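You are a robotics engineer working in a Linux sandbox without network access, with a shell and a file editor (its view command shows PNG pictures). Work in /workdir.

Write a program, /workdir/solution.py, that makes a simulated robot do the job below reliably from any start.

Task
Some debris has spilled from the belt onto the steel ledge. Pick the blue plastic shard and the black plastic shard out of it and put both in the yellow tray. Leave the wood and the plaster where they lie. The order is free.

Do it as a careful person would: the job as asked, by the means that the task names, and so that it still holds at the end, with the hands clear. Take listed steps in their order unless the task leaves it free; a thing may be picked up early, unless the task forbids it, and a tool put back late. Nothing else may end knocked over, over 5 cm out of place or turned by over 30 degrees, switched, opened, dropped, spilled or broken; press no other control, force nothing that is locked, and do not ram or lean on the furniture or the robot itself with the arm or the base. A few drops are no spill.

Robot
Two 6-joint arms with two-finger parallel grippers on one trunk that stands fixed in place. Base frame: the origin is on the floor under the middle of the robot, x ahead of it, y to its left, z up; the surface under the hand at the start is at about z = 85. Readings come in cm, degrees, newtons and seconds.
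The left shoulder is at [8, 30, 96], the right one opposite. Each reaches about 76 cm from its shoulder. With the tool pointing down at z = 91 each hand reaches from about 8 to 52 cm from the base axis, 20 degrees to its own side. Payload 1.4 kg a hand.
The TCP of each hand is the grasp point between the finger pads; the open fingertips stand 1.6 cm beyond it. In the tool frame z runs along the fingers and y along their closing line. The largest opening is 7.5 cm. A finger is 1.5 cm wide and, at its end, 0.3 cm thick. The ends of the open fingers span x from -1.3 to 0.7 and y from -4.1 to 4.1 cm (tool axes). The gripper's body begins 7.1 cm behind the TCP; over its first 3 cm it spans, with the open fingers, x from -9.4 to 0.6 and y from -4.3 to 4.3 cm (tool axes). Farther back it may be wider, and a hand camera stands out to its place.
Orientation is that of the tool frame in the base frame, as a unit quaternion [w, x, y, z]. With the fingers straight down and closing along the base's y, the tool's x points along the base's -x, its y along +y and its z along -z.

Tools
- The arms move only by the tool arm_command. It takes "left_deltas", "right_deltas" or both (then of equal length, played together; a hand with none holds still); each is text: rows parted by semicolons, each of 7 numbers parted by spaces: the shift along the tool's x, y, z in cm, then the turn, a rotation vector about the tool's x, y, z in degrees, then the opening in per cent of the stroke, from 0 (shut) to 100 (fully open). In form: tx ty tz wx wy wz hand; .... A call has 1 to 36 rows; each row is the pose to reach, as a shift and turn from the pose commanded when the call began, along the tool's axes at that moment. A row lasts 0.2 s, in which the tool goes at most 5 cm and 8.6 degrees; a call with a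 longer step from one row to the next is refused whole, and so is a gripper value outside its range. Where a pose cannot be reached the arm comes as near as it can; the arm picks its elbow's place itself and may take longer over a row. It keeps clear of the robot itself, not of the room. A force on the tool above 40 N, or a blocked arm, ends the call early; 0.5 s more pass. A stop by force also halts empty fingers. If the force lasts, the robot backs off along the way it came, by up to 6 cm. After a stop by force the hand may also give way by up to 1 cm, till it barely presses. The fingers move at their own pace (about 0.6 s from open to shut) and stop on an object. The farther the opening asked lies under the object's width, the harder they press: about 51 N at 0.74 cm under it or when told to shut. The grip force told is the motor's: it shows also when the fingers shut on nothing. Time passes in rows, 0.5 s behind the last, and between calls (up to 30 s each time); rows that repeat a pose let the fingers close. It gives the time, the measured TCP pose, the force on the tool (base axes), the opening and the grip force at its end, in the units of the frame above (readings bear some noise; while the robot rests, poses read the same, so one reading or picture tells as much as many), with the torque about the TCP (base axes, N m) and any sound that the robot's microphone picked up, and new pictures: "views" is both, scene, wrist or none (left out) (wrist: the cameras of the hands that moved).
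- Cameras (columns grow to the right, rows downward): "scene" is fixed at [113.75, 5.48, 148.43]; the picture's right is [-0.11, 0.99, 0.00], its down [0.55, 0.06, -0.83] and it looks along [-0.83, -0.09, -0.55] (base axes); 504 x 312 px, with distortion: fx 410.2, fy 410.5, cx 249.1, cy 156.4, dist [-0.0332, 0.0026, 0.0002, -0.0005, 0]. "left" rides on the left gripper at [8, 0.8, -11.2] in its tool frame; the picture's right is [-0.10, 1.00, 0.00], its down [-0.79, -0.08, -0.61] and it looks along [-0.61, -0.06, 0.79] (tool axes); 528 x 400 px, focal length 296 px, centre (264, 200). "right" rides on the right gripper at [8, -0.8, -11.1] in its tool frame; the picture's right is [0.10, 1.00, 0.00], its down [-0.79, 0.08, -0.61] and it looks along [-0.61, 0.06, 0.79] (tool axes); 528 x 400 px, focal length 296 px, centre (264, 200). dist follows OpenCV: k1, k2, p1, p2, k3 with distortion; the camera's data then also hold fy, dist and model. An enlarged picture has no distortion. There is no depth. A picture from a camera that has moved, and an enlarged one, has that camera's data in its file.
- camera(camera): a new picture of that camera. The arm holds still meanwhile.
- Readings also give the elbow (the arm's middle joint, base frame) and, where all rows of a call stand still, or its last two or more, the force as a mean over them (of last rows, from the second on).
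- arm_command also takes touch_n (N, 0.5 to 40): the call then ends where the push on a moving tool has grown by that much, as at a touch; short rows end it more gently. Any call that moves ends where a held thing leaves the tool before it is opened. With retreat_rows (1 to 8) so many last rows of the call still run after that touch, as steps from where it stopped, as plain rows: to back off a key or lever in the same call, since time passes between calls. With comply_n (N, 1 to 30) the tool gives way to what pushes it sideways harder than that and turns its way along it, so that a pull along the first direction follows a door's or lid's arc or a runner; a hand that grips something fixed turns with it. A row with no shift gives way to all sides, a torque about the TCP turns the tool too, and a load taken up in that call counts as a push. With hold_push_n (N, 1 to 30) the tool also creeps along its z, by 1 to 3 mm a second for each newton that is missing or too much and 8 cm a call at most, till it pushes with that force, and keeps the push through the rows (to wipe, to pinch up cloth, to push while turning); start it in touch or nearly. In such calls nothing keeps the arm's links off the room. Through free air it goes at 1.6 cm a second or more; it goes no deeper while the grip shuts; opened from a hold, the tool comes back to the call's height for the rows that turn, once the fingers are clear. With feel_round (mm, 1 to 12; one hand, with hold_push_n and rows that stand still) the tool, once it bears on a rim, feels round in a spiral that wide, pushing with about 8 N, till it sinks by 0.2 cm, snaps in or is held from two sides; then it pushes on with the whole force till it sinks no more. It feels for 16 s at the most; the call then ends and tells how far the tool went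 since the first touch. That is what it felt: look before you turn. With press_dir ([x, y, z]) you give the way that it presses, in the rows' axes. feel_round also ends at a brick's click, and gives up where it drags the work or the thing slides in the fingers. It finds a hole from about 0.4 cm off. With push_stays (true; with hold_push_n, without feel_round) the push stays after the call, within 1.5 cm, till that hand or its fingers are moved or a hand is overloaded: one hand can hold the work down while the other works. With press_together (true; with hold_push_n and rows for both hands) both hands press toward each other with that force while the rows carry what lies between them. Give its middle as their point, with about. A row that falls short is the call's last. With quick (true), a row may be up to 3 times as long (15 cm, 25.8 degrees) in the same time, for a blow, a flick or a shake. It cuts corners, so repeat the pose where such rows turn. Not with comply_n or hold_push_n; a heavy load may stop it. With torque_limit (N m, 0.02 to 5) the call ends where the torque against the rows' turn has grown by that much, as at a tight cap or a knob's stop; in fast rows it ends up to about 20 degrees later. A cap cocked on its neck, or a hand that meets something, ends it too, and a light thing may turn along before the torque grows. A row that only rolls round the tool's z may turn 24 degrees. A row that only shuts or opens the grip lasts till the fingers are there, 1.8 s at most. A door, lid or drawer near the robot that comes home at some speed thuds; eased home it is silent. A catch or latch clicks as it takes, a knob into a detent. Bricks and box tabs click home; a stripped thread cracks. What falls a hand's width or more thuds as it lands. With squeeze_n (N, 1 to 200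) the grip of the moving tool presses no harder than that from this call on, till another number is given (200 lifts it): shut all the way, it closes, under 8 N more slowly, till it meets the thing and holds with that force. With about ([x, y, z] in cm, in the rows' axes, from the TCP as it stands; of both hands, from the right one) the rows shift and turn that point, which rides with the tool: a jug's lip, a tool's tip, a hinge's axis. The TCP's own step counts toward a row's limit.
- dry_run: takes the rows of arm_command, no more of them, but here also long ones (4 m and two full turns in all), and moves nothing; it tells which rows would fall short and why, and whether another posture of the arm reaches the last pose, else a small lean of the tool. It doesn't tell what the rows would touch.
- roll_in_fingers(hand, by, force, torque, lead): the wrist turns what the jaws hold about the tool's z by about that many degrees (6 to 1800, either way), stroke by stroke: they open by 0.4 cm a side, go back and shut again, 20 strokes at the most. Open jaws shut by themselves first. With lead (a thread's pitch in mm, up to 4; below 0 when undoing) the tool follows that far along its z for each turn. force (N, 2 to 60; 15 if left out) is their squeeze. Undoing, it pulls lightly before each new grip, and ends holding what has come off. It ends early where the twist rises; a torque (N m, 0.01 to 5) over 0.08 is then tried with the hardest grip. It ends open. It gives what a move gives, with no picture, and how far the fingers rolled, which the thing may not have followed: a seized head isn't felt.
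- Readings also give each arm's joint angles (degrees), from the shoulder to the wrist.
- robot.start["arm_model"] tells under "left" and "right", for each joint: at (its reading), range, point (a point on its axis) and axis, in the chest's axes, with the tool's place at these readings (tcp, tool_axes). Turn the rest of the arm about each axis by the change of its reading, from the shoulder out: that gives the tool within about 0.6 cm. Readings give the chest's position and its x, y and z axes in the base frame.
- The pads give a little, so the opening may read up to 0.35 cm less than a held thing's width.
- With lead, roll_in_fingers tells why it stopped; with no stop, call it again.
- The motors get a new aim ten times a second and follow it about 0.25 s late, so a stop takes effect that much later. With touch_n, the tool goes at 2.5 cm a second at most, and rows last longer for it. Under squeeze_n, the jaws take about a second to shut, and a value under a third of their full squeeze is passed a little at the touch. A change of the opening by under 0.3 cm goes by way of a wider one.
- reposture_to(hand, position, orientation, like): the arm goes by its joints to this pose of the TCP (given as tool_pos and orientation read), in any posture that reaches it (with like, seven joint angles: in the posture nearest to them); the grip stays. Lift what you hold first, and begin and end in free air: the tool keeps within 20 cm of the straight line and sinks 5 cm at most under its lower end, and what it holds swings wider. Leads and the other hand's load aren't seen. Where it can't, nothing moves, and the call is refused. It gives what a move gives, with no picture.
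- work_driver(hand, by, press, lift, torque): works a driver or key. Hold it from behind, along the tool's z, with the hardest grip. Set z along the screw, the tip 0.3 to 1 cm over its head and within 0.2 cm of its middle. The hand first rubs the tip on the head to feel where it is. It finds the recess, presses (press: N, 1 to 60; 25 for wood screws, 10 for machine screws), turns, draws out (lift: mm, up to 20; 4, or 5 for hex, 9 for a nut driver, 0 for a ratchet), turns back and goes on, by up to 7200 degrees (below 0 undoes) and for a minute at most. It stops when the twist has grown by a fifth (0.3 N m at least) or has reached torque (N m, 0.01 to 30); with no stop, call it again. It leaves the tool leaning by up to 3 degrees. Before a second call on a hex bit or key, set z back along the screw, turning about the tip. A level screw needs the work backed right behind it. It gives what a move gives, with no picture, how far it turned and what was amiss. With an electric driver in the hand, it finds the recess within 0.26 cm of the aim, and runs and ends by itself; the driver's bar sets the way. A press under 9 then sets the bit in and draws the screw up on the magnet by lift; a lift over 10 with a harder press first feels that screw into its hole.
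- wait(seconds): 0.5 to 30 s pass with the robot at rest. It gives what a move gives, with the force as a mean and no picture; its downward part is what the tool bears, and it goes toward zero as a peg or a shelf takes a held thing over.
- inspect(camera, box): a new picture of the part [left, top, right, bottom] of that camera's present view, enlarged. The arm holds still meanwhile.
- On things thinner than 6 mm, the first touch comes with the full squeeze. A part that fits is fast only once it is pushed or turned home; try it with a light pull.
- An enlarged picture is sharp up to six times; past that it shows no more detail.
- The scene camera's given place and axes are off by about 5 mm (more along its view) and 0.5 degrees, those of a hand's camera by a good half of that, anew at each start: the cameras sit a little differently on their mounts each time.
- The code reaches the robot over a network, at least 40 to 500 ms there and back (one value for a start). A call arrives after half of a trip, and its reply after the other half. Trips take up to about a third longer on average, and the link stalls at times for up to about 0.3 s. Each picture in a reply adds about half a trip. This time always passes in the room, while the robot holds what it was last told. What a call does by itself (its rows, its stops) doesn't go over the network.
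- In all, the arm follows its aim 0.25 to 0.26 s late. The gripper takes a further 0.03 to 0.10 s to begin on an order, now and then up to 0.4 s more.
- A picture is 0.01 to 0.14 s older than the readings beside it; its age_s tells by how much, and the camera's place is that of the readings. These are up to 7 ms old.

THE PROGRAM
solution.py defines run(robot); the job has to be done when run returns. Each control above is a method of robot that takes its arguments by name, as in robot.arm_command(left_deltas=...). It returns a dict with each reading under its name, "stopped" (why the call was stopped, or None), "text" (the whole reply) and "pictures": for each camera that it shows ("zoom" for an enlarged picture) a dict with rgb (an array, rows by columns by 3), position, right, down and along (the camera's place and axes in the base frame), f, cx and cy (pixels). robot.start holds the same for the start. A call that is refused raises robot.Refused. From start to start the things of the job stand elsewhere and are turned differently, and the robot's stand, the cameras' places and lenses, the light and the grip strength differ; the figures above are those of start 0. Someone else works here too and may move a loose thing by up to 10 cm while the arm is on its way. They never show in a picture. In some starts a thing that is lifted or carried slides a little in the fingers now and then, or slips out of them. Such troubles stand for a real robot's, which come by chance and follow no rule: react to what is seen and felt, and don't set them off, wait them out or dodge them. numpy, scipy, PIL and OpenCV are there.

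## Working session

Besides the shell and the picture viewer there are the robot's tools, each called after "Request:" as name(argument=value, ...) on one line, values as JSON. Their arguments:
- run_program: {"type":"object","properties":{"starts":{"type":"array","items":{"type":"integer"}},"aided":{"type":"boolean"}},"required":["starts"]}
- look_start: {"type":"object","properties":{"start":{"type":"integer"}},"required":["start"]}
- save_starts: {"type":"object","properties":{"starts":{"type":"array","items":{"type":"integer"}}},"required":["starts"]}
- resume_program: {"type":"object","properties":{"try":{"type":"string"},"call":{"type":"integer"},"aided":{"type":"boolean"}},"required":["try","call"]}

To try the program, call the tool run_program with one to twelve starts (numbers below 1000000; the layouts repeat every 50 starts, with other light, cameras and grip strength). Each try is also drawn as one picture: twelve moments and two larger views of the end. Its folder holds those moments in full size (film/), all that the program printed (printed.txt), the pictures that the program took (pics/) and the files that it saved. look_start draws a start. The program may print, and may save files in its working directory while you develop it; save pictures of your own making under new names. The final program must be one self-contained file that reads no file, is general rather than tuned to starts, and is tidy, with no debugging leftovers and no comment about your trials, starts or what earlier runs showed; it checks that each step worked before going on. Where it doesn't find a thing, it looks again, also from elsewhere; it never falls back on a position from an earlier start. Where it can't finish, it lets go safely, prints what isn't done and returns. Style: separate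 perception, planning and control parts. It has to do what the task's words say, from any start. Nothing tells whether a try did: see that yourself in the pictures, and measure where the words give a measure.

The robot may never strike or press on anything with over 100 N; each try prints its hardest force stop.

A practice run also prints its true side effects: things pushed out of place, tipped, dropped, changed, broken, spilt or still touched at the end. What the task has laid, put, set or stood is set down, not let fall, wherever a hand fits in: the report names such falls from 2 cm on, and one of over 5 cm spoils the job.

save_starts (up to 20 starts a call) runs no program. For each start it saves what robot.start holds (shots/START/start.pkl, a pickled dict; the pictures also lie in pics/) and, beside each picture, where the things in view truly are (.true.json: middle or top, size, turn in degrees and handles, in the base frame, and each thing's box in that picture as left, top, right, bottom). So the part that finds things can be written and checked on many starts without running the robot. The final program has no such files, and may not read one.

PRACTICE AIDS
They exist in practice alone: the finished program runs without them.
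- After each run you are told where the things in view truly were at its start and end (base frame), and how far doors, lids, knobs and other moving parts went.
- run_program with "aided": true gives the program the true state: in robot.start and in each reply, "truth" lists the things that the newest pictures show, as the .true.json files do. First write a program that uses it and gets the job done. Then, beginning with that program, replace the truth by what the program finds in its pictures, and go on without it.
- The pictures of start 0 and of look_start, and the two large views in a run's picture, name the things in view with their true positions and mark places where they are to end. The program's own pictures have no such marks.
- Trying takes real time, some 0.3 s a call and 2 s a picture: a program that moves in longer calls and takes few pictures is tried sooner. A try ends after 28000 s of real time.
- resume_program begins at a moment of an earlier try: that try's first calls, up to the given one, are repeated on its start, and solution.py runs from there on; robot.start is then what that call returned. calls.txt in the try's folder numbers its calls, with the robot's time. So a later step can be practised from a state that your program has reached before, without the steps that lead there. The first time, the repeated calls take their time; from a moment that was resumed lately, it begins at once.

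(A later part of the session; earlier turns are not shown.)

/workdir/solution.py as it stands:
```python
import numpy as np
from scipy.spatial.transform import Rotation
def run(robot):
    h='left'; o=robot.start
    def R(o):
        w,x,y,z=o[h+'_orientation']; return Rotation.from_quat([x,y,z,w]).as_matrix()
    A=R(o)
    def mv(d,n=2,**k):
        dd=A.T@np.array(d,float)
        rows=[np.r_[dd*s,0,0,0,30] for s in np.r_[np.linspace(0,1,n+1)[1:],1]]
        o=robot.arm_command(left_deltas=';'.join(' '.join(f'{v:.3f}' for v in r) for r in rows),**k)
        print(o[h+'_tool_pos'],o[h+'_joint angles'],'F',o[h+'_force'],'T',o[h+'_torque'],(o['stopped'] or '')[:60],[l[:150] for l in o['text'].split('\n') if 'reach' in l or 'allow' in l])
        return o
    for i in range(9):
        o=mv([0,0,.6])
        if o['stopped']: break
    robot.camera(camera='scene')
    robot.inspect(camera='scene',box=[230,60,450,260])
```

```bash
cd /workdir && ls src dev runs | head -150 && wc -l src/* && cat dev/build.sh && cat dev/wrap.py
```

```text
dev:
a1.py
a2.py
a3.py
ba.py
build.sh
ed.py
errs.pkl
exp_grip.py
exp_wood.py
explib.py
fresh_tail.py
kin.py
lib.py
logm.py
m1.png
m2.png
mkset.py
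montage.py
rect.py
resume_tail.py
rl.py
rows.pkl
set
src_ctx2
src_ctx3
src_ctx4
sum.py
t1.py
t10.py
t11.py
t12.py
t13.py
t14.py
t15.py
t16.py
t17.py
t18.py
t19.py
t2.py
t20.py
t21.py
t22.py
t3.py
t4.py
t5.py
t6.py
t7.py
t8.py
t9.py
tips.pkl
wrap.py

runs:
002_start1
003_start1
004_start14
004_start2
004_start4
004_start8
005_start1
006_start14
006_start2
006_start8
007_start2
008_start10
008_start4
008_start8
009_start10
010_start56
010_start57
010_start60
010_start63
010_start67
011_start10
012_start10
013_start10
013_start15
013_start16
013_start18
013_start8
014_start0
014_start12
014_start15
014_start16
014_start18
014_start5
015_start12
016_start12
017_start12
018_start106
018_start107
018_start113
018_start51
018_start52
018_start53
018_start54
018_start59
018_start61
018_start62
018_start64
018_start69
019_start59

src:
00_head.py
10_geometry.py
20_picture.py
30_tray.py
35_shards.py
38_eyes.py
40_plan.py
50_control.py
60_job.py
   52 src/00_head.py
  265 src/10_geometry.py
  151 src/20_picture.py
  127 src/30_tray.py
  269 src/35_shards.py
   57 src/38_eyes.py
  411 src/40_plan.py
  167 src/50_control.py
  274 src/60_job.py
 1773 total
#!/bin/bash
# build.sh | build.sh final | build.sh resume RUN N [END] | build.sh fresh RUN ONLY_WOOD
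cd /workdir; cat src/*.py > solution.py
[ "$1" = final ] || cat dev/wrap.py >> solution.py
[ "$1" = resume -o "$1" = fresh ] && { echo "_RUN, _N, _END = '$2', $3, ${4:-9999}"; cat dev/$1_tail.py; } >> solution.py
python3 -c "import ast;ast.parse(open('solution.py').read())" && wc -l solution.py


# ---- development logging (not part of the final program)
import pickle as _pickle, time as _time, traceback as _tb
_LOG = []
def _plain(v):
    if hasattr(v, '__dataclass_fields__'): return {'_c': type(v).__name__, **{k: _plain(getattr(v, k)) for k in v.__dataclass_fields__}}
    if isinstance(v, (list, tuple)): return [_plain(x) for x in v]
    if callable(v): return np.array([v(np.array(p, float)) for p in ((0, 0), (1, 0))])
    return v
class _Proxy:
    def __init__(s, r): s._r = r; s.start = r.start; s.Refused = r.Refused; s.n = 0; _LOG.append(('call', 'start', {}, dict(r.start), 0))
    def __getattr__(s, n):
        import inspect
        def f(**k):
            o = getattr(s._r, n)(**k); s.n += 1
            where = '<'.join(fr.function for fr in inspect.stack(0)[2:6] if fr.function not in ('g', 'run'))
            _LOG.append(('call', where, k, dict(o), s.n)); return o
        return f
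def _spy(name, keep=lambda a: a):
    f = globals()[name]
    def g(*a, **k):
        r = f(*a, **k); _LOG.append((name, _plain(keep(a)), _plain(r))); return r
    globals()[name] = g
for _n in ('refind', 'study', 'find_bare_wood'): _spy(_n)
_spy('best_supported')
def _spym(cls, name, what):
    f = getattr(cls, name)
    def g(s, *a, **k):
        _LOG.append(('>' + name, _plain(what(s, *a)))); return f(s, *a, **k)
    setattr(cls, name, g)
_spym(Job, 'home_in', lambda s, arm, shard, grasp: [arm.hand, shard, grasp, s.eyes.tracker.state.copy()])
_spym(Arm, 'hop', lambda s, t, r: [t, s.pose])
_spym(Arm, 'play', lambda s, aims: [s.hand, aims[-1], s.chain.error.copy()])
_spym(Arm, 'grip', lambda s, *a: [s.pose])
_run = run
_print = print
def print(*a):
    _LOG.append(('print', ' '.join(map(str, a)))); _print(*a)
_f0 = Job.free_hands
def _fh(s):
    s.bad = getattr(s, 'bad', 0) + 1; _f0(s)
    if s.bad > 5: raise RuntimeError('dev: too many setbacks')
Job.free_hands = _fh
def run(robot):
    t = _time.process_time()
    try: _run(_Proxy(robot))
    except Exception: print(_tb.format_exc())
    _LOG.append(('cpu', _time.process_time() - t))
    _pickle.dump(_LOG, open('log.pkl', 'wb'))
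```

```bash
cd /workdir && cat src/00_head* src/10_geometry* src/20_picture* src/30_tray*
```

```text
"""Sort the blue and the black plastic shard from the ledge into the yellow tray.

The file has four parts: geometry, perception, planning and control. The job itself stands at
the end. Lengths are in cm and angles in degrees, in the base frame unless said otherwise.

The hands sit several degrees off their readings, so the tray's outline serves to calibrate them,
each grasp is steered by the hand's own camera, and heights are found by touch. Wood that lies on
a shard is first set down just beside it, and a shard that lies awkwardly is first slid a little.
"""
from dataclasses import dataclass, replace
from functools import lru_cache
from itertools import cycle, pairwise, product
from operator import attrgetter, itemgetter

import cv2
import numpy as np
from scipy.optimize import least_squares
from scipy.sparse.csgraph import dijkstra
from scipy.spatial.transform import Rotation

LEDGE_Z = 85.0
WORK_AREA = np.array([[24.0, -62.0], [76.0, 62.0]])     # corners of the searched region
TRAY_RIM = np.array([17.2, 12.65])                      # half length and half width
TRAY_CORNER, TRAY_HEIGHT, TRAY_WALL = 2.8, 7.6, 1.2     # the wall includes its flange
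TRAY_FLOOR_Z = LEDGE_Z + 0.3
WOOD_THICKNESS, WOOD_STEEPEST = 0.4, 30
DEBRIS_HEIGHT = 1.3
STROKE = 7.5
TIP = np.array([0.1, 0.0, 1.6])                         # between the fingertips (tool frame)
TIP_HALF_WIDTH, TIP_THICKNESS = 0.55, 0.3
SIDES = {"left": 1, "right": -1}
UP = np.array([0.0, 0.0, 1.0])


@dataclass(frozen=True)
class Kind:
    """A shard's colour and rough size, and how far the fingers that grip it may lean."""
    colour: str
    length: float
    width: float
    thickness: float
    steepest: float             # leaning fingers ride over a low edge


SHARDS = (Kind("black", 4.3, 1.7, 0.9, 30), Kind("blue", 7.6, 3.3, 0.3, 16))
NO_SHARD = Kind("no", 0.0, 0.0, 0.0, 0)                 # under wood that lies on the bare ledge


class Setback(Exception):
    """A step did not work; the job may go on after a fresh look."""


# ================================================================================== geometry

def unit(vectors):
    return vectors / np.linalg.norm(vectors, axis=-1, keepdims=True)


def turn(vector):
    """Rotation matrices of rotation vectors."""
    vector = np.radians(vector)
    angle = np.linalg.norm(vector, axis=-1)[..., None, None] + 1e-12
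    skew = np.cross(np.eye(3), vector[..., None, :]) / angle
    return np.eye(3) + np.sin(angle) * skew + (1 - np.cos(angle)) * skew @ skew


def turn_vector(matrix):
    return Rotation.from_matrix(matrix).as_rotvec(degrees=True)


def spin(angle):
    """Rotation matrix in the plane."""
    c, s = np.cos(np.radians(angle)), np.sin(np.radians(angle))
    return np.array([[c, -s], [s, c]])


def at_height(points, z):
    points = np.asarray(points, float)
    return np.concatenate([points[..., :2], np.full(points.shape[:-1] + (1,), z)], axis=-1)


def circle(middle, radius):
    """Points on the ledge round a place."""
    return at_height([middle[:2] + radius * spin(angle)[0] for angle in range(0, 360, 30)], LEDGE_Z)


@lru_cache(maxsize=None)
def tool_axes(yaw, pitch):
    """Fingers down, leant by pitch about their level closing line, then turned by yaw."""
    return turn([0, 0, yaw]) @ turn([0, -pitch, 0]) @ np.diag([-1.0, 1.0, -1.0])


def hull(points):
    points = np.asarray(points, float)
    return points[cv2.convexHull(np.float32(points), returnPoints=False)[:, 0]]


def area(polygon):
    return cv2.contourArea(np.float32(polygon))


def centroid(polygon):
    m = cv2.moments(np.float32(polygon))
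    return np.array([m["m10"], m["m01"]]) / m["m00"] if m["m00"] else polygon.mean(axis=0)


def extent(polygon):
    """Length and width of the smallest rectangle round a polygon."""
    return sorted(cv2.minAreaRect(np.float32(polygon))[1], reverse=True)


def polygon_distance(polygon, points):
    """Distance of points from a convex polygon made by hull(); below zero inside."""
    edges = np.roll(polygon, -1, axis=0) - polygon
    offsets = points[..., None, :2] - polygon
    share = np.clip((offsets * edges).sum(-1) / ((edges ** 2).sum(-1) + 1e-12), 0, 1)
    distance = np.linalg.norm(offsets - share[..., None] * edges, axis=-1).min(-1)
    inside = (edges[:, 0] * offsets[..., 1] - edges[:, 1] * offsets[..., 0] >= 0).all(-1)
    return np.where(inside, -distance, distance)


def rim_of(polygon, count):
    """Evenly spread points on a polygon made by hull(), and the outward normals there."""
    edges = np.roll(polygon, -1, axis=0) - polygon
    lengths = np.linalg.norm(edges, axis=1)
    way = np.linspace(0, lengths.sum(), count, endpoint=False)
    edge = np.searchsorted(np.cumsum(lengths), way, side="right")
    along = unit(edges[edge])
    left = np.cumsum(lengths)[edge] - way
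    return polygon[edge] + edges[edge] - left[:, None] * along, along @ spin(90)


def turn_between(border, other):
    """The angle by which a border must be turned to lie like another; in doubt, a small one."""
    border, other = border - centroid(border), other - centroid(other)

    def misfit(angle):
        gaps = np.linalg.norm((border @ spin(angle).T)[:, None] - other, axis=-1)
        return gaps.min(axis=0).mean() + gaps.min(axis=1).mean() + 0.0004 * abs(angle)

    return min(range(-180, 180, 2), key=misfit)


def box_distance(points, half, corner):
    """Distance of points from a centred rectangle with round corners; below zero inside."""
    x, y = np.moveaxis(np.abs(points) - half + corner, -1, 0)
    return np.hypot(np.maximum(x, 0), np.maximum(y, 0)) + np.minimum(np.maximum(x, y), 0) - corner


def toe(axes):
    """The point between the fingertips that comes down first when the tool has these axes."""
    return TIP + [TIP_HALF_WIDTH * np.clip(-4 * axes[2, 0], -1, 1), 0, 0]


@dataclass(frozen=True)
class Pose:
    """Place and axes (as columns) of the tool."""
    position: np.ndarray
    axes: np.ndarray

    @staticmethod
    def with_tip(tip, axes):
        return Pose(tip - axes @ toe(axes), axes)

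    @property
    def tip(self):
        return self.place(toe(self.axes))

    def shifted(self, shift):
        return Pose(self.position + shift, self.axes)

    def place(self, points):
        return self.position + points @ self.axes.T

    def local(self, points):
        return (points - self.position) @ self.axes


@dataclass(frozen=True)
class Tray:
    centre: np.ndarray
    yaw: float

    def local(self, points):
        return (points[..., :2] - self.centre) @ spin(self.yaw)

    def offset(self, other):
        """How far the rim lies from that of another estimate of the tray, at most."""
        return np.abs(self.outside(other.solids()[1])).max()

    def outside(self, points):
        """Level distance from the rim; below zero over the tray."""
        return box_distance(self.local(points), TRAY_RIM, TRAY_CORNER)

    def inside(self, points):
        """Level distance from the walls, for points over the tray's floor."""
        return -self.outside(points) - TRAY_WALL

    def clearance(self, points):
        """Distance of points in space from the walls; below zero within them."""
        beside = np.abs(self.outside(points) + TRAY_WALL / 2) - TRAY_WALL / 2
        above = points[..., 2] - LEDGE_Z - TRAY_HEIGHT
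        return np.where((beside > 0) & (above > 0), np.hypot(beside, above),
                        np.maximum(beside, above))

    def solids(self):
        """Body and flange, each as points on a convex surface."""
        def ring(inset, height):
            angles = np.radians(np.arange(0, 360, 90)[:, None] + np.linspace(0, 90, 7))
            arcs = np.stack([np.cos(angles), np.sin(angles)], axis=-1)
            arcs = np.sign(arcs[:, 3:4]) * (TRAY_RIM - TRAY_CORNER) + (TRAY_CORNER - inset) * arcs
            sides = np.linspace(arcs[:, -1], np.roll(arcs[:, 0], -1, axis=0), 7)
            flat = np.r_[arcs.reshape(-1, 2), sides[1:-1].reshape(-1, 2)]
            return at_height(flat @ spin(self.yaw).T + self.centre, LEDGE_Z + height)

        return (np.r_[ring(1.3, 0), ring(0.65, 0.7), ring(0.55, TRAY_HEIGHT - 0.3)],
                np.r_[ring(0, TRAY_HEIGHT - 0.4), ring(0, TRAY_HEIGHT)])


def hand_parts(opening):
    """The hand as convex parts, each given by a lower and an upper rectangle (tool frame)."""
    def rectangle(z, x0, x1, y0, y1):
        return [[x0, y0, z], [x1, y0, z], [x1, y1, z], [x0, y1, z]]

    profile = [(1.6, -0.45, 0.3), (-1.4, -2.9, 0.85), (-4.1, -6.5, 1.75), (-5.3, -9.8, 2.1),
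               (-7.3, -9.8, 2.4)]               # z, back edge and thickness of a finger
    parts = []
    for side in (1, -1):
        cuts = [rectangle(z, back, 0.65, side * opening / 2, side * (opening / 2 + thick))
                for z, back, thick in profile]
        parts += zip(cuts, cuts[1:])
    for low, high, *bounds in [(-6.5, -11.2, -9.8, 0.65, -4.4, 4.4),        # body
                               (-11.2, -24.0, -9.4, 0.6, -4.4, 4.4),        # wrist
                               (-9.5, -12.9, 6.3, 9.7, -2.2, 2.2),          # camera
                               (-10.7, -11.9, 0.6, 6.3, -1.2, 1.2)]:        # its stalk
        parts.append((rectangle(low, *bounds), rectangle(high, *bounds)))
    return np.array(parts, float)


@lru_cache
def hand_points(opening):
    """Points along all the edges of the hand's parts (tool frame)."""
    parts = hand_parts(opening)
    starts = np.concatenate([parts, parts[:, :1]], axis=1).reshape(-1, 3)
    ends = np.concatenate([np.roll(parts, 1, axis=2), parts[:, 1:]], axis=1).reshape(-1, 3)
    points = [np.linspace(a, b, int(np.linalg.norm(b - a)) + 2) for a, b in zip(starts, ends)]
    return np.unique(np.concatenate(points).round(2), axis=0)


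class Chain:
    """Kinematics of one arm; each method works on many postures at once.

    The true hand differs from its reading by `error`: turns about the three wrist axes, taken
    through the TCP, and a shift.
    """

    def __init__(self, start, hand):
        model = start["arm_model"][hand]
        origin = np.array(start["chest position"], float)
        chest = np.array(start["chest axes"], float).T
        limits = np.array(model["range"], float)
        self.live = limits[:, 1] > limits[:, 0]
        self.low, self.high = limits[self.live].T
        self.home = np.array(model["at"], float)[self.live]
        self.points = origin + np.array(model["point"], float)[self.live] @ chest.T
        self.axes = unit(np.array(model["axis"], float)[self.live] @ chest.T)
        self.tcp = origin + chest @ model["tcp"]
        self.frame = turn(turn_vector(chest @ np.array(model["tool_axes"], float).T))
        self.error = np.zeros(6)

    def as_read(self, angles):
        """The tool's place and axes as they would read, and the joints' places and axes."""
        rotation = np.tile(np.eye(3), (len(angles), 1, 1))
        shift = np.zeros((len(angles), 3))
        points, axes = [], []
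        for k, (point, axis) in enumerate(zip(self.points, self.axes)):
            points.append(shift + rotation @ point)
            axes.append(rotation @ axis)
            rotation = rotation @ turn(np.outer(angles[:, k] - self.home[k], axis))
            shift = points[-1] - rotation @ point
        return (shift + rotation @ self.tcp, rotation @ self.frame,
                np.stack(points, 1), np.stack(axes, 1))

    def forward(self, angles):
        """As as_read, with the tool's true place and axes."""
        place, frame, points, axes = self.as_read(angles)
        return place + self.error[3:], turn(self.error[:3] @ axes[:, 3:]) @ frame, points, axes

    def true_pose(self, reading, angles):
        """The true pose of a tool whose pose and joint angles read so."""
        hinges = self.as_read(angles[None])[3][0, 3:]
        return Pose(reading.position + self.error[3:], turn(self.error[:3] @ hinges) @ reading.axes)

    def inverse(self, poses):
        """Joint angles, and the degrees left to the nearest limit (-1: out of reach)."""
        places = np.array([p.position for p in poses])
        frames = np.array([p.axes for p in poses])
        angles = np.tile([0.0, 40.0, 70.0, 50.0, 90.0, 0.0], (len(poses), 1))
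        busy = np.arange(len(poses))
        for _ in range(16):
            place, frame, points, axes = self.forward(angles[busy])
            miss = np.c_[places[busy] - place, 10 * np.cross(frame, frames[busy], axis=1).sum(2)]
            gain = np.concatenate([np.cross(axes, place[:, None] - points), 20 * axes], axis=2)
            damped = gain @ gain.transpose(0, 2, 1) + 0.5 * np.eye(6)
            step = np.degrees(np.linalg.solve(damped, gain @ miss[..., None])[..., 0])
            step *= np.minimum(1, 30 / (np.abs(step).max(axis=1, keepdims=True) + 1e-9))
            angles[busy] = np.clip(angles[busy] + step, self.low, self.high)
            busy = busy[np.linalg.norm(miss, axis=1) > 0.2]
            if not len(busy):
                break
        place, frame, _, _ = self.forward(angles)
        miss = np.linalg.norm(places - place, axis=1) + 10 * np.abs(frames - frame).max(axis=(1, 2))
        room = np.minimum(angles - self.low, self.high - angles)
        room[:, 2] /= 4                         # a nearly straight elbow gives little reach
        return angles, np.where(miss < 0.06, room.min(axis=1), -1.0)


# ================================================================================ perception

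@dataclass(frozen=True)
class Picture:
    """An undistorted picture and its camera. Pixel (0, 0) is the first pixel's middle."""
    camera: str
    rgb: np.ndarray
    position: np.ndarray
    axes: np.ndarray            # columns: right, down, along
    focal: float
    centre: np.ndarray
    pivot: np.ndarray           # the point about which the camera's pose may be off
    hinges: np.ndarray          # rows: the axes about which it may be off
    hidden: np.ndarray = None   # pixels that the robot may cover

    @staticmethod
    def read(camera, data):
        rgb = np.ascontiguousarray(data["rgb"], np.uint8)
        focal, centre = float(data["f"]), np.array([data["cx"], data["cy"]]) - 0.5
        if np.any(data.get("dist", 0)):
            lens = np.array([[focal, 0, centre[0]], [0, focal, centre[1]], [0, 0, 1]])
            rgb = cv2.undistort(rgb, lens, np.array(data["dist"], float))
        axes = turn(turn_vector(np.array([data["right"], data["down"], data["along"]]).T))
        position = np.array(data["position"], float)
        return Picture(camera, rgb, position, axes, focal, centre, position, np.eye(3))

    def corrected(self, error):
        """The same picture, its camera turned about the hinges and shifted."""
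        rotation = turn(error[:3] @ self.hinges)
        pivot = self.pivot + error[3:]
        return replace(self, position=pivot + rotation @ (self.position - self.pivot),
                       axes=rotation @ self.axes, pivot=pivot)

    def depth(self, points):
        return (points - self.position) @ self.axes[:, 2]

    def project(self, points):
        local = (points - self.position) @ self.axes
        return self.centre + self.focal * local[..., :2] / np.maximum(local[..., 2:], 0.5)

    def on_level(self, pixels, z):
        """Where the pixels' rays meet the level z, as x and y."""
        rays = at_height((pixels - self.centre) / self.focal, 1.0) @ self.axes.T
        reach = (z - self.position[2]) / np.minimum(rays[..., 2:], -0.02)
        return self.position[:2] + reach * rays[..., :2]

    def covering(self, solids, margin):
        """Mask of the pixels that show any of these convex solids."""
        mask = np.zeros(self.rgb.shape[:2], np.uint8)
        for solid in solids:
            if self.depth(solid).max() > 2:
                cv2.fillConvexPoly(mask, np.int32(hull(self.project(solid)).round()), 1)
        return grown(mask, margin)

    def smooth(self):
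        return cv2.GaussianBlur(np.float32(self.rgb), (0, 0), 0.7)


class TopView:
    """A picture laid out on a level, as if seen from above; columns run along x."""

    def __init__(self, picture, corners, z, step):
        self.corner, self.step = np.array(corners[0], float), step
        grid = np.stack(np.meshgrid(*(np.arange(a, b, step) for a, b in zip(*corners))), axis=-1)
        pixels = np.float32(picture.project(at_height(grid, z)))
        self.rgb = cv2.remap(picture.smooth(), pixels, None, cv2.INTER_LINEAR)
        self.seen = cv2.remap(np.float32(~picture.hidden), pixels, None, cv2.INTER_LINEAR) > 0.99
        self.seen &= picture.depth(at_height(grid, z)) > 2

    def places(self, cells):
        return self.corner + self.step * cells

    def places_of(self, mask):
        return self.places(np.argwhere(mask)[:, ::-1])

    def mask_of(self, polygon, margin=0.0):
        mask = np.zeros(self.seen.shape, np.uint8)
        cv2.fillPoly(mask, [np.int32(((polygon - self.corner) / self.step).round())], 1)
        if margin < 0:
            return ~grown(mask == 0, -margin / self.step)
        return grown(mask, margin / self.step)


def disc(radius):
    return cv2.getStructuringElement(cv2.MORPH_ELLIPSE, (2 * round(radius) + 1,) * 2)


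def grown(mask, radius):
    return cv2.distanceTransform(np.uint8(mask == 0), cv2.DIST_L2, 5) <= radius


def opened(mask, radius):
    return cv2.morphologyEx(np.uint8(mask), cv2.MORPH_OPEN, disc(radius)) > 0


def contours(mask):
    """The outer borders of a mask's blobs, largest first."""
    found = cv2.findContours(np.uint8(mask), cv2.RETR_EXTERNAL, cv2.CHAIN_APPROX_NONE)[0]
    return [c[:, 0] for c in sorted(found, key=cv2.contourArea, reverse=True)]


def in_the_open(border, seen):
    """Which points of a border lie neither at the robot nor at the picture's edge."""
    blocked = grown(np.pad(~seen, 1, constant_values=True), 3)[1:-1, 1:-1]
    return ~blocked[border[:, 1], border[:, 0]]


def around(point, reach):
    return point[:2] - reach, point[:2] + reach


def is_yellow(rgb):
    red, green, blue = np.moveaxis(rgb, -1, 0)
    return (blue < 0.55 * green) & (green > 0.64 * red) & (green < 1.03 * red) & (red > 40)


def blueness(rgb):
    return (rgb[..., 2] - rgb[..., :2].mean(axis=-1)) / (rgb.mean(axis=-1) + 10)


class Mount:
    """Finds how far a hand's camera sits off its given place, by the fingers in its pictures."""
    FINGER_EDGE = np.array([(0.05, 1.62), (0.3, 1.62), (0.55, 0.25), (0.79, -1.05), (1.6, -3.0)])
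    SHIFTS = np.stack(np.meshgrid(*(np.linspace(-1.2, 1.2, count, dtype=np.float32)
                                    for count in (61, 61, 13))), axis=-1).reshape(-1, 61, 3)

    def __init__(self):
        self.scores = -0.4 * (self.SHIFTS ** 2).sum(axis=-1)
        self.pictures_wanted = 6
        self.shift = np.zeros(3)                # tool frame

    def update(self, picture, pose, opening):
        """Adds to each shift's score how well it lays the fingers' edges on those in the picture."""
        if not self.pictures_wanted:
            return
        self.pictures_wanted -= 1
        slope = np.stack(np.gradient(np.log(picture.smooth().max(axis=-1) + 10))[::-1], axis=-1)
        for side in (1, -1):
            edge = pose.place(np.array([(TIP[0] + TIP_HALF_WIDTH, side * (opening / 2 + y), z)
                                        for y, z in self.FINGER_EDGE]))
            for a, b in pairwise(edge):
                right, down = unit(picture.project(b) - picture.project(a))
                outward = slope @ [side * down, -side * right]
                contrast = np.float32(np.sign(outward) * np.sqrt(np.abs(outward)))
                for point in np.linspace(a, b, 6)[1:-1]:
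                    local = np.float32((point - picture.position) @ picture.axes) - self.SHIFTS
                    pixels = picture.centre + picture.focal * local[..., :2] / local[..., 2:]
                    self.scores += cv2.remap(contrast, np.float32(pixels), None, cv2.INTER_LINEAR)
        self.shift = picture.axes @ self.SHIFTS.reshape(-1, 3)[np.argmax(self.scores)] @ pose.axes


def tray_border(picture):
    """Pixels along the tray's own outline, or None if the picture shows too little of it."""
    def plausible(border):
        middle = picture.on_level(border.mean(axis=0), LEDGE_Z + TRAY_HEIGHT / 2)
        return (area(border) > 300 and np.all(middle > WORK_AREA[0] - 15)
                and np.all(middle < WORK_AREA[1] + 15))

    borders = [b for b in contours(opened(is_yellow(picture.smooth()), 2)) if plausible(b)]
    if not borders or area(borders[0]) < (8 * picture.focal / picture_range(picture)) ** 2:
        return None
    border = np.concatenate([b for b in borders if area(b) > 0.15 * area(borders[0])])
    outermost = polygon_distance(hull(border), border) > -2
    border = border[outermost & in_the_open(border, ~picture.hidden)]
    if len(border) < 40:
        return None
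    return border[np.linspace(0, len(border) - 1, min(len(border), 70)).astype(int)].astype(float)


def picture_range(picture):
    """A generous guess of the camera's distance from the things on the ledge."""
    return max(50.0, np.linalg.norm(at_height(WORK_AREA.mean(axis=0), LEDGE_Z) - picture.position))


def tray_misfit(solids, picture, border):
    """By how many pixels the border's points lie outside the tray's outline."""
    distances = [np.full(len(border), 300.0)]
    for solid in solids:
        ahead = solid[picture.depth(solid) > 1]
        if len(ahead) > 2:
            distances.append(polygon_distance(hull(picture.project(ahead)), border))
    return np.min(distances, axis=0) + 1.0      # the border's pixels lie just within the yellow


class Tracker:
    """Estimates the tray's pose together with the pose errors of the three cameras.

    The state holds the tray's x, y and yaw, and six numbers a camera. Each picture may also be
    a little off by itself.
    """
    SLOTS = {"scene": slice(3, 9), "left": slice(9, 15), "right": slice(15, 21)}
    UNKNOWN_TRAY = [30.0, 30.0, 90.0]
    SCENE_SPREAD, SCENE_WOBBLE = np.repeat([0.5, 0.7], 3), np.repeat([0.03, 0.05], 3)
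    HAND_SPREAD, HAND_WOBBLE = np.repeat([3.5, 0.5], 3), np.repeat([0.7, 0.4], 3)

    def __init__(self):
        self.found = False
        self.state = np.zeros(21)
        self.wobble = {camera: np.zeros(6) for camera in self.SLOTS}
        self.spread = np.diag(np.r_[self.UNKNOWN_TRAY, self.SCENE_SPREAD,
                                    self.HAND_SPREAD, self.HAND_SPREAD] ** 2)

    @property
    def tray(self):
        return Tray(self.state[:2].copy(), self.state[2]) if self.found else None

    def error(self, camera):
        """The camera's pose error at the place of its newest picture."""
        return self.state[self.SLOTS[camera]] + self.wobble[camera]

    def update(self, pictures):
        """Takes in pictures of one moment."""
        self.wobble.update((picture.camera, np.zeros(6)) for picture in pictures)
        sightings = [(p, b) for p in pictures if (b := tray_border(p)) is not None]
        if not sightings:
            return
        fits = [self.fit(sightings, self.state, self.spread)] if self.found else []
        if not fits or fits[0][1] < 0.75:
            loose = self.spread.copy()
            loose[:3] = loose[:, :3] = 0
            loose[:3, :3] = np.diag(self.UNKNOWN_TRAY) ** 2
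            for guess in self.guesses(sightings):
                cost, *rest = self.fit(sightings, np.r_[guess, self.state[3:]], loose)
                fits.append((cost + 15, *rest))         # the tray is seldom moved
        _, agreement, state, spread = min(fits, key=lambda fit: fit[0])
        if agreement > 0.55:
            self.found, self.state, self.spread = True, state[:21], spread[:21, :21]
            self.wobble.update(zip((p.camera for p, _ in sightings), state[21:].reshape(-1, 6)))

    def guesses(self, sightings):
        """The likeliest tray poses, by the outline's fit over a coarse set of them."""
        views = [(p.corrected(self.error(p.camera)), b) for p, b in sightings]
        picture, border = max(views, key=lambda view: view[0].camera == "scene")
        middle = centroid(hull(picture.on_level(border, LEDGE_Z + TRAY_HEIGHT / 2)))
        poses = [np.r_[middle + [x, y], yaw] for x in (-6, 0, 6) for y in (-6, 0, 6)
                 for yaw in range(0, 180, 20)]

        def misfit(pose):
            solids = Tray(pose[:2], pose[2]).solids()
            return sum(np.abs(tray_misfit(solids, p, b)).mean() * picture_range(p)
                       for p, b in views)

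        best = sorted(poses, key=misfit)[:2]
        return best + [best[0] + [0, 0, 90]] + ([self.state[:3]] if self.found else [])

    def fit(self, sightings, prior, spread):
        """Robust Gauss-Newton. Gives cost, share of fitting points, new state and its spread."""
        size = len(prior)
        wobble = [self.SCENE_WOBBLE if p.camera == "scene" else self.HAND_WOBBLE
                  for p, _ in sightings]
        belief = np.diag(np.r_[np.zeros(size), np.concatenate(wobble) ** -2.0])
        belief[:size, :size] = np.linalg.inv(spread)
        prior = np.r_[prior, np.zeros(6 * len(sightings))]
        state = prior.copy()
        for tolerance in (60, 40, 25, 15, 10, 6, 4, 2.5, 1.5, 1.5, 1.5):
            normal, slope = belief.copy(), belief @ (state - prior)
            cost, shares = (state - prior) @ slope, []
            solids = [Tray(pose[:2], pose[2]).solids()
                      for pose in state[:3] + np.r_[np.zeros((1, 3)), 0.01 * np.eye(3)]]
            for k, (picture, border) in enumerate(sightings):
                shared, own = self.SLOTS[picture.camera], slice(size + 6 * k, size + 6 * k + 6)
                error = state[shared] + state[own]
                view = picture.corrected(error)
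                misfit = tray_misfit(solids[0], view, border)
                gain = np.zeros((len(state), len(border)))
                gain[:3] = [(tray_misfit(s, view, border) - misfit) / 0.01 for s in solids[1:]]
                gain[shared] = gain[own] = [
                    (tray_misfit(solids[0], picture.corrected(error + step), border) - misfit)
                    / 0.01 for step in 0.01 * np.eye(6)]
                weight = 1 / (tolerance ** 2 + misfit ** 2)
                normal += gain @ (gain * weight).T
                slope += gain @ (weight * misfit)
                cost += np.log1p(np.minimum(np.abs(misfit) / tolerance, 10) ** 2).sum()
                shares.append(np.mean(np.abs(misfit) < 2.5))
            state = state - np.linalg.solve(normal, slope)
        return cost, np.mean(shares), state, np.linalg.inv(normal)
```

```bash
cd /workdir && cat src/35_shards* src/38_eyes*
```

```text
GLIMPSE = 8.0           # the doubt of a shard that is seen only in part


@dataclass(frozen=True)
class Sighting:
    """A shard as seen: its footprint, the level it lies on and what lies on and near it."""
    kind: Kind
    outline: np.ndarray
    level: float
    doubt: float = 0.0
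    wood: np.ndarray = None     # the border of its top, which need not be convex
    clutter: np.ndarray = None

    @property
    def middle(self):
        return centroid(self.outline)

    @property
    def top(self):
        return self.level + self.kind.thickness

    def moved(self, move):
        """The sighting after a move of its points; the clutter goes along."""
        return replace(self, outline=move(self.outline), clutter=move(self.clutter),
                       wood=None if self.wood is None else move(self.wood))


def blue_excess(view):
    """How much bluer than the ledge each place is, whatever the camera's colour cast."""
    tint = blueness(view.rgb)
    grey = tint[view.seen & (tint > -0.35) & (tint < 0)]
    return tint - (np.median(grey) if len(grey) > 0.1 * view.seen.sum() else -0.2)


def shard_masks(view, kind):
    """Masks of what may be the shard. A second, stricter one parts black from shadow and belt."""
    if kind.colour == "blue":
        return [opened((blue_excess(view) > 0.27) & view.seen, 0.12 / view.step)]
    light = view.rgb.max(axis=-1)
    size = np.ones((int(4.5 / view.step) | 1,) * 2, np.uint8)
    ground = cv2.morphologyEx(np.where(view.seen, light, 0), cv2.MORPH_CLOSE, size)
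    return [opened((light < share * ground) & view.seen, radius / view.step)
            for share, radius in ((0.58, 0.12), (0.42, 0.2))]


def has_colour(view, blob, kind):
    """Whether a blob is of the shard's colour. Black takes on a little of the ground's tint,
    whereas dark wood is brown by itself."""
    core = view.mask_of(blob, -0.15)
    if not core.any():
        return False
    if kind.colour == "blue":
        return np.median(blue_excess(view)[core]) > 0.36
    tint = blueness(view.rgb[core])
    ground = np.median(blueness(view.rgb[view.mask_of(blob, 1.0) & ~view.mask_of(blob, 0.3)]))
    return np.percentile(tint, 35) > 0.35 * ground - 0.13 and np.median(tint) < 0.25


def sharp_edges(view):
    """Mask of the edges of things, without those of soft shadows."""
    light = cv2.GaussianBlur(np.log(view.rgb + 15), (0, 0), 0.06 / view.step)
    slope = np.hypot(*np.gradient(light, view.step, axis=(0, 1))).max(axis=-1)
    return (slope > 0.75) & ~grown(~view.seen, 0.25 / view.step)


def footprint(picture, silhouette, level, thickness):
    """The ground plan of a flat thing, from its silhouette on the level half-way up it."""
    pixels = picture.project(at_height(silhouette, level + thickness / 2))
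    low, high = (np.float32(hull(picture.on_level(pixels, z))) for z in (level, level + thickness))
    size, both = cv2.intersectConvexConvex(low, high)
    return hull(both[:, 0]) if size > 0.3 * area(silhouette) else silhouette


def ground_doubt(view, rough, blob, kind):
    """How unlike plain ground a blob's surroundings are; None if they rule a shard out.

    Only the near side can rule it out, for the belt may begin just beyond a shard.
    """
    light, yellow = view.rgb.max(axis=-1), is_yellow(view.rgb)
    ring = view.mask_of(hull(blob), 2.0) & ~view.mask_of(hull(blob), 0.8) & view.seen
    ring &= yellow if np.sum(yellow & ring) > 0.8 * ring.sum() else ~grown(yellow, 0.3 / view.step)
    near = ring & (view.corner[0] + view.step * np.arange(ring.shape[1]) < blob[:, 0].mean())
    if not near.any():
        return None
    dim, bright = np.percentile(light[near], [20, 85])
    if kind.colour == "black" and np.median(light[view.mask_of(blob)]) > 0.48 * dim:
        return None
    if rough[near].mean() > 0.25 or dim < 0.35 * bright:
        return None
    dim, bright = np.percentile(light[ring], [15, 85])
    return 5 * rough[ring].mean() + 2 * (1 - dim / bright)


def find_shards(picture, kind, corners, level, step):
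    """Blobs of the shard's colour and size that lie on plain ground, the least doubtful first.

    Blue is so rare here that a glimpse of it counts too.
    """
    view = TopView(picture, corners, level + kind.thickness / 2, step)
    rough = sharp_edges(view)
    sightings = []
    for border in (border for mask in shard_masks(view, kind) for border in contours(mask)):
        blob = view.places(border)
        if not 0.15 < area(blob) / (kind.length * kind.width) < 5:
            continue
        outline = footprint(picture, hull(blob), level, kind.thickness)
        misfit = np.abs(np.array(extent(outline)) - [kind.length, kind.width])
        whole = (np.all(misfit < [0.3 * kind.length, 1.3])
                 and in_the_open(border, view.seen).mean() > 0.97)
        crisp = area(blob) > 0.88 * area(hull(blob)) and rough[tuple(border.T[::-1])].mean() > 0.8
        if not (kind.colour == "blue" or whole and crisp) or not has_colour(view, blob, kind):
            continue
        if not whole:
            sightings.append(Sighting(kind, outline, level, GLIMPSE))
        elif (doubt := ground_doubt(view, rough, blob, kind)) is not None:
            sightings.append(Sighting(kind, outline, level, doubt + misfit.sum()))
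    return sorted(sightings, key=lambda sighting: sighting.doubt)


def wood_mask(view, shard):
    """Where the view is warmer in tint than the ground round the shard, but not yellow."""
    ring = view.mask_of(shard.outline, 1.5) & ~view.mask_of(shard.outline, 0.6) & view.seen
    warm = blueness(view.rgb) < np.median(blueness(view.rgb[ring])) - 0.05
    return warm & view.seen & ~grown(is_yellow(view.rgb), 0.3 / view.step)


def find_wood(picture, shard):
    """The outline of a small piece of wood that lies on the shard, or None."""
    level = shard.top + WOOD_THICKNESS
    view = TopView(picture, around(shard.middle, 7), level, 0.02)
    light, warm = view.rgb.max(axis=-1), wood_mask(view, shard)
    over = view.mask_of(picture.on_level(picture.project(at_height(shard.outline, shard.top)), level), -0.1)
    for border in contours(opened(warm & (light > np.median(light[over])), 4)):
        core = view.places(border)
        body = view.mask_of(core)
        if area(core) > 0.6 and (body & over).sum() * view.step ** 2 > 0.1 and extent(core)[0] < 5:
            spikes = warm | over & (blue_excess(view) < 0.1)    # thin parts blend with the shard
            spikes &= view.mask_of(core, 0.8) & (light > 0.7 * np.median(light[body]))
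            return view.places(contours(body | opened(spikes, 1))[0][::4])
    return None


def match_wood(picture, wood, level, reach, angles, least):
    """Fits the known border of the wood's light top to the picture, near where it is expected.

    Gives the move that takes the border there, as a function, or None if nothing fits.
    """
    middle = centroid(wood)
    view = TopView(picture, around(middle, reach + 2), level + WOOD_THICKNESS, 0.06)
    light = np.log(view.rgb[..., 0] + 15) - blueness(view.rgb)
    slope = np.array(np.gradient(cv2.GaussianBlur(light, (0, 0), 0.8), view.step))
    slope *= ~grown(~view.seen, 3) / (np.hypot(*slope) + 0.4)
    busy = cv2.GaussianBlur(np.hypot(*slope), (0, 0), 1.2 / view.step)     # anything fits the belt
    fits = []
    for angle in angles:
        stamp = np.zeros((71, 71), np.float32)
        corners = 35 + (wood - middle) @ spin(angle).T / view.step
        cv2.fillPoly(stamp, [np.int32(16 * corners)], 1, shift=4)
        edges = np.gradient(cv2.GaussianBlur(stamp, (0, 0), 1))
        scores = sum(cv2.filter2D(part, -1, edge) for part, edge in zip(slope, edges))
        _, best, _, cell = cv2.minMaxLoc(scores / np.hypot(*edges).sum() - 0.6 * busy)
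        fits.append((best - 0.0002 * abs(angle), angle, view.places(np.array(cell))))
    best, angle, place = max(fits, key=itemgetter(0))
    return None if best < least else lambda points: (points - middle) @ spin(angle).T + place


def whole_outline(picture, shard):
    """A blue shard's outline with those parts of it that show beyond what lies on it."""
    view = TopView(picture, around(shard.middle, 8), shard.level + shard.kind.thickness / 2, 0.03)
    beyond = view.mask_of(shard.outline, 2.5) & ~view.mask_of(shard.outline, 0.25)
    return hull(np.r_[shard.outline, view.places_of(shard_masks(view, shard.kind)[0] & beyond)])


def find_clutter(picture, shard):
    """Points on the borders of whatever lies round the shard, but for the tray and for dust."""
    view = TopView(picture, around(shard.middle, 12), shard.level + 0.3, 0.05)
    by_tray = grown(opened(is_yellow(view.rgb), 10), 2.5 / view.step)   # its shadow is sharp
    things = (sharp_edges(view) | opened(wood_mask(view, shard), 4)) & ~by_tray
    things &= ~view.mask_of(shard.outline, 0.4 + 0.6 * shard.kind.thickness)
    if shard.wood is not None:
        things &= ~view.mask_of(shard.wood, 0.7)
    borders = [b[::4] for b in contours(things) if extent(b)[0] * view.step > 1.1]
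    return view.places(np.concatenate(borders)) if borders else np.zeros((0, 2))


def best_supported(sightings):
    """The few places with the most and the least doubtful sightings, best first."""
    places = []
    while sightings and len(places) < 3:
        middles = np.array([sighting.middle for sighting in sightings])
        weights = np.array([1 / (0.5 + sighting.doubt) ** 2 for sighting in sightings])
        near = np.linalg.norm(middles[:, None] - middles, axis=-1) < 3
        group = near[np.argmax(near @ weights)]
        places.append(np.average(middles[group], axis=0, weights=weights[group]))
        sightings = [sighting for sighting, taken in zip(sightings, group) if not taken]
    return places


def study(picture, enlarged, shard):
    """The shard with the wood on it and the clutter round it."""
    sharper = find_shards(enlarged, shard.kind, around(shard.middle, 7), shard.level, 0.03)
    shard = sharper[0] if sharper and sharper[0].doubt < GLIMPSE else shard
    if shard.kind.colour == "blue":
        shard = replace(shard, outline=whole_outline(enlarged, shard))
    shard = replace(shard, wood=find_wood(enlarged, shard))
    return replace(shard, clutter=find_clutter(picture, shard))


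def find_bare_wood(picture, home):
    """The wood that once lay at the border `home`, now on the ledge near by; or None."""
    if (move := match_wood(picture, home, LEDGE_Z, 13, range(-180, 180, 6), 0.34)) is None:
        return None
    wood = Sighting(NO_SHARD, hull(move(home)), LEDGE_Z, wood=move(home))
    return replace(wood, clutter=find_clutter(picture, wood))


def edge_gauge(picture, shard):
    """A function that tells how much more like the shard the picture is just within given
    points than just outside: one or more at a clear edge, NaN where robot or tray hide it."""
    view = TopView(picture, around(shard.middle, 9), shard.level + shard.kind.thickness / 2, 0.04)
    likeness = (4 * blueness(view.rgb) if shard.kind.colour == "blue"
                else -1.8 * np.log(view.rgb.max(axis=-1) + 15))
    likeness[~view.seen | grown(opened(is_yellow(view.rgb), 2), 2)] = np.nan

    def gauge(points, outward):
        within, outside = (np.float32((points + side * outward - view.corner) / view.step)
                           for side in (-1, 1))
        return (cv2.remap(likeness, within, None, cv2.INTER_LINEAR, borderValue=np.nan)
                - cv2.remap(likeness, outside, None, cv2.INTER_LINEAR, borderValue=np.nan))

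    return gauge


def refind(picture, shard):
    """Fits the known outline to the edges that the fingers and the tray leave in view.

    Gives the small move that takes the outline there, as a function, or None if it has gone.
    """
    if shard.kind is NO_SHARD:
        return match_wood(picture, shard.wood, shard.level, 0.5, range(-9, 10, 3), 0.22)
    middle, half = shard.middle, shard.kind.thickness / 2
    faces = [picture.project(at_height(shard.outline, shard.level + z)) for z in (0, 2 * half)]
    silhouette = hull(picture.on_level(np.concatenate(faces), shard.level + half)) - middle
    rim, normals = rim_of(silhouette, 80)
    gauge = edge_gauge(picture, shard)
    shifts = np.array(list(product(np.linspace(-2, 2, 33), repeat=2)))
    angles = np.linspace(-8, 8, 5)
    scores = [np.nan_to_num(gauge(middle + shifts[:, None] + rim @ spin(angle).T,
                                  0.25 * normals @ spin(angle).T).clip(0, 1), nan=0.4).mean(axis=1)
              - 0.02 * (shifts ** 2).sum(axis=1) - 0.0004 * angle ** 2 for angle in angles]
    row, column = np.unravel_index(np.argmax(scores), np.shape(scores))
    guess = np.r_[shifts[column], angles[row], 0]
    probes = rim + np.linspace(-0.4, 0.4, 33)[:, None, None] * normals
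    probes = middle + guess[:2] + probes @ spin(guess[2]).T
    steps = gauge(probes, 0.12 * normals @ spin(guess[2]).T)
    visible = np.flatnonzero(np.isfinite(steps[10:-10]).all(axis=0))
    clear = visible[np.nanmax(steps[:, visible], axis=0) > 0.5]
    border = probes[np.nanargmax(steps[:, clear], axis=0), clear]

    def misfit(guess):
        back = (border - middle - guess[:2]) @ spin(guess[2]) / (1 + guess[3])
        return np.r_[polygon_distance(silhouette, back), guess * [0.05, 0.05, 0.004, 3]]

    guess = least_squares(misfit, guess, loss="cauchy", f_scale=0.1, x_scale=[1, 1, 15, 0.3]).x
    if np.sum(np.abs(misfit(guess)[:-4]) < 0.2) < max(0.25 * len(rim), 0.55 * len(visible)):
        return None
    return lambda points: (points - middle) @ spin(guess[2]).T + middle + guess[:2]


class Eyes:
    """Turns the robot's replies into calibrated pictures, and keeps track of the tray."""

    def __init__(self, chains):
        self.chains = chains
        self.tracker = Tracker()
        self.mounts = {hand: Mount() for hand in chains}

    @property
    def tray(self):
        return self.tracker.tray

    def pictures(self, reply, calibrate):
        """The reply's pictures by camera. With calibrate they also update tray and arm models."""
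        pictures = [Picture.read(camera, data) for camera, data in reply["pictures"].items()]
        for picture in pictures:
            if (hand := picture.camera) in self.mounts:
                self.mounts[hand].update(picture, tool_reading(reply, hand), reply[f"{hand}_width"])
        pictures = [self.prepared(picture, reply) for picture in pictures]
        if calibrate:
            self.tracker.update(pictures)
            for hand, chain in self.chains.items():
                chain.error = self.tracker.error(hand)
        return {p.camera: p.corrected(self.tracker.error(p.camera)) for p in pictures}

    def enlarged(self, reply, hand, zoom):
        """The picture of an enlarged part of a hand's view, with the readings of `reply`."""
        picture = self.prepared(Picture.read(hand, zoom["pictures"]["zoom"]), reply)
        return picture.corrected(self.tracker.error(hand))

    def prepared(self, picture, reply):
        """The picture with the robot masked out and a hand's camera placed on its mount."""
        solids = []
        for hand, chain in self.chains.items():
            pose, opening = tool_reading(reply, hand), reply[f"{hand}_width"]
            _, _, joints, axes = chain.as_read(joint_reading(reply, hand)[None, chain.live])
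            parts = pose.place(hand_parts(opening).reshape(-1, 8, 3))
            if hand == picture.camera:
                solids += list(parts[:-3])      # all but the wrist and the camera itself
                picture = replace(picture, pivot=pose.position, hinges=axes[0, 3:],
                                  position=picture.position + pose.axes @ self.mounts[hand].shift)
            else:
                ball = 4.5 * np.r_[np.eye(3), -np.eye(3)]
                solids += [*parts, *(np.r_[a + ball, b + ball] for a, b in pairwise(joints[0]))]
        return replace(picture, hidden=picture.covering(solids, 5))


def tool_reading(reply, hand):
    w, x, y, z = reply[f"{hand}_orientation"]
    return Pose(np.array(reply[f"{hand}_tool_pos"], float),
                Rotation.from_quat([x, y, z, w]).as_matrix())


def joint_reading(reply, hand):
    return np.array(reply[f"{hand}_joint angles"], float)
```

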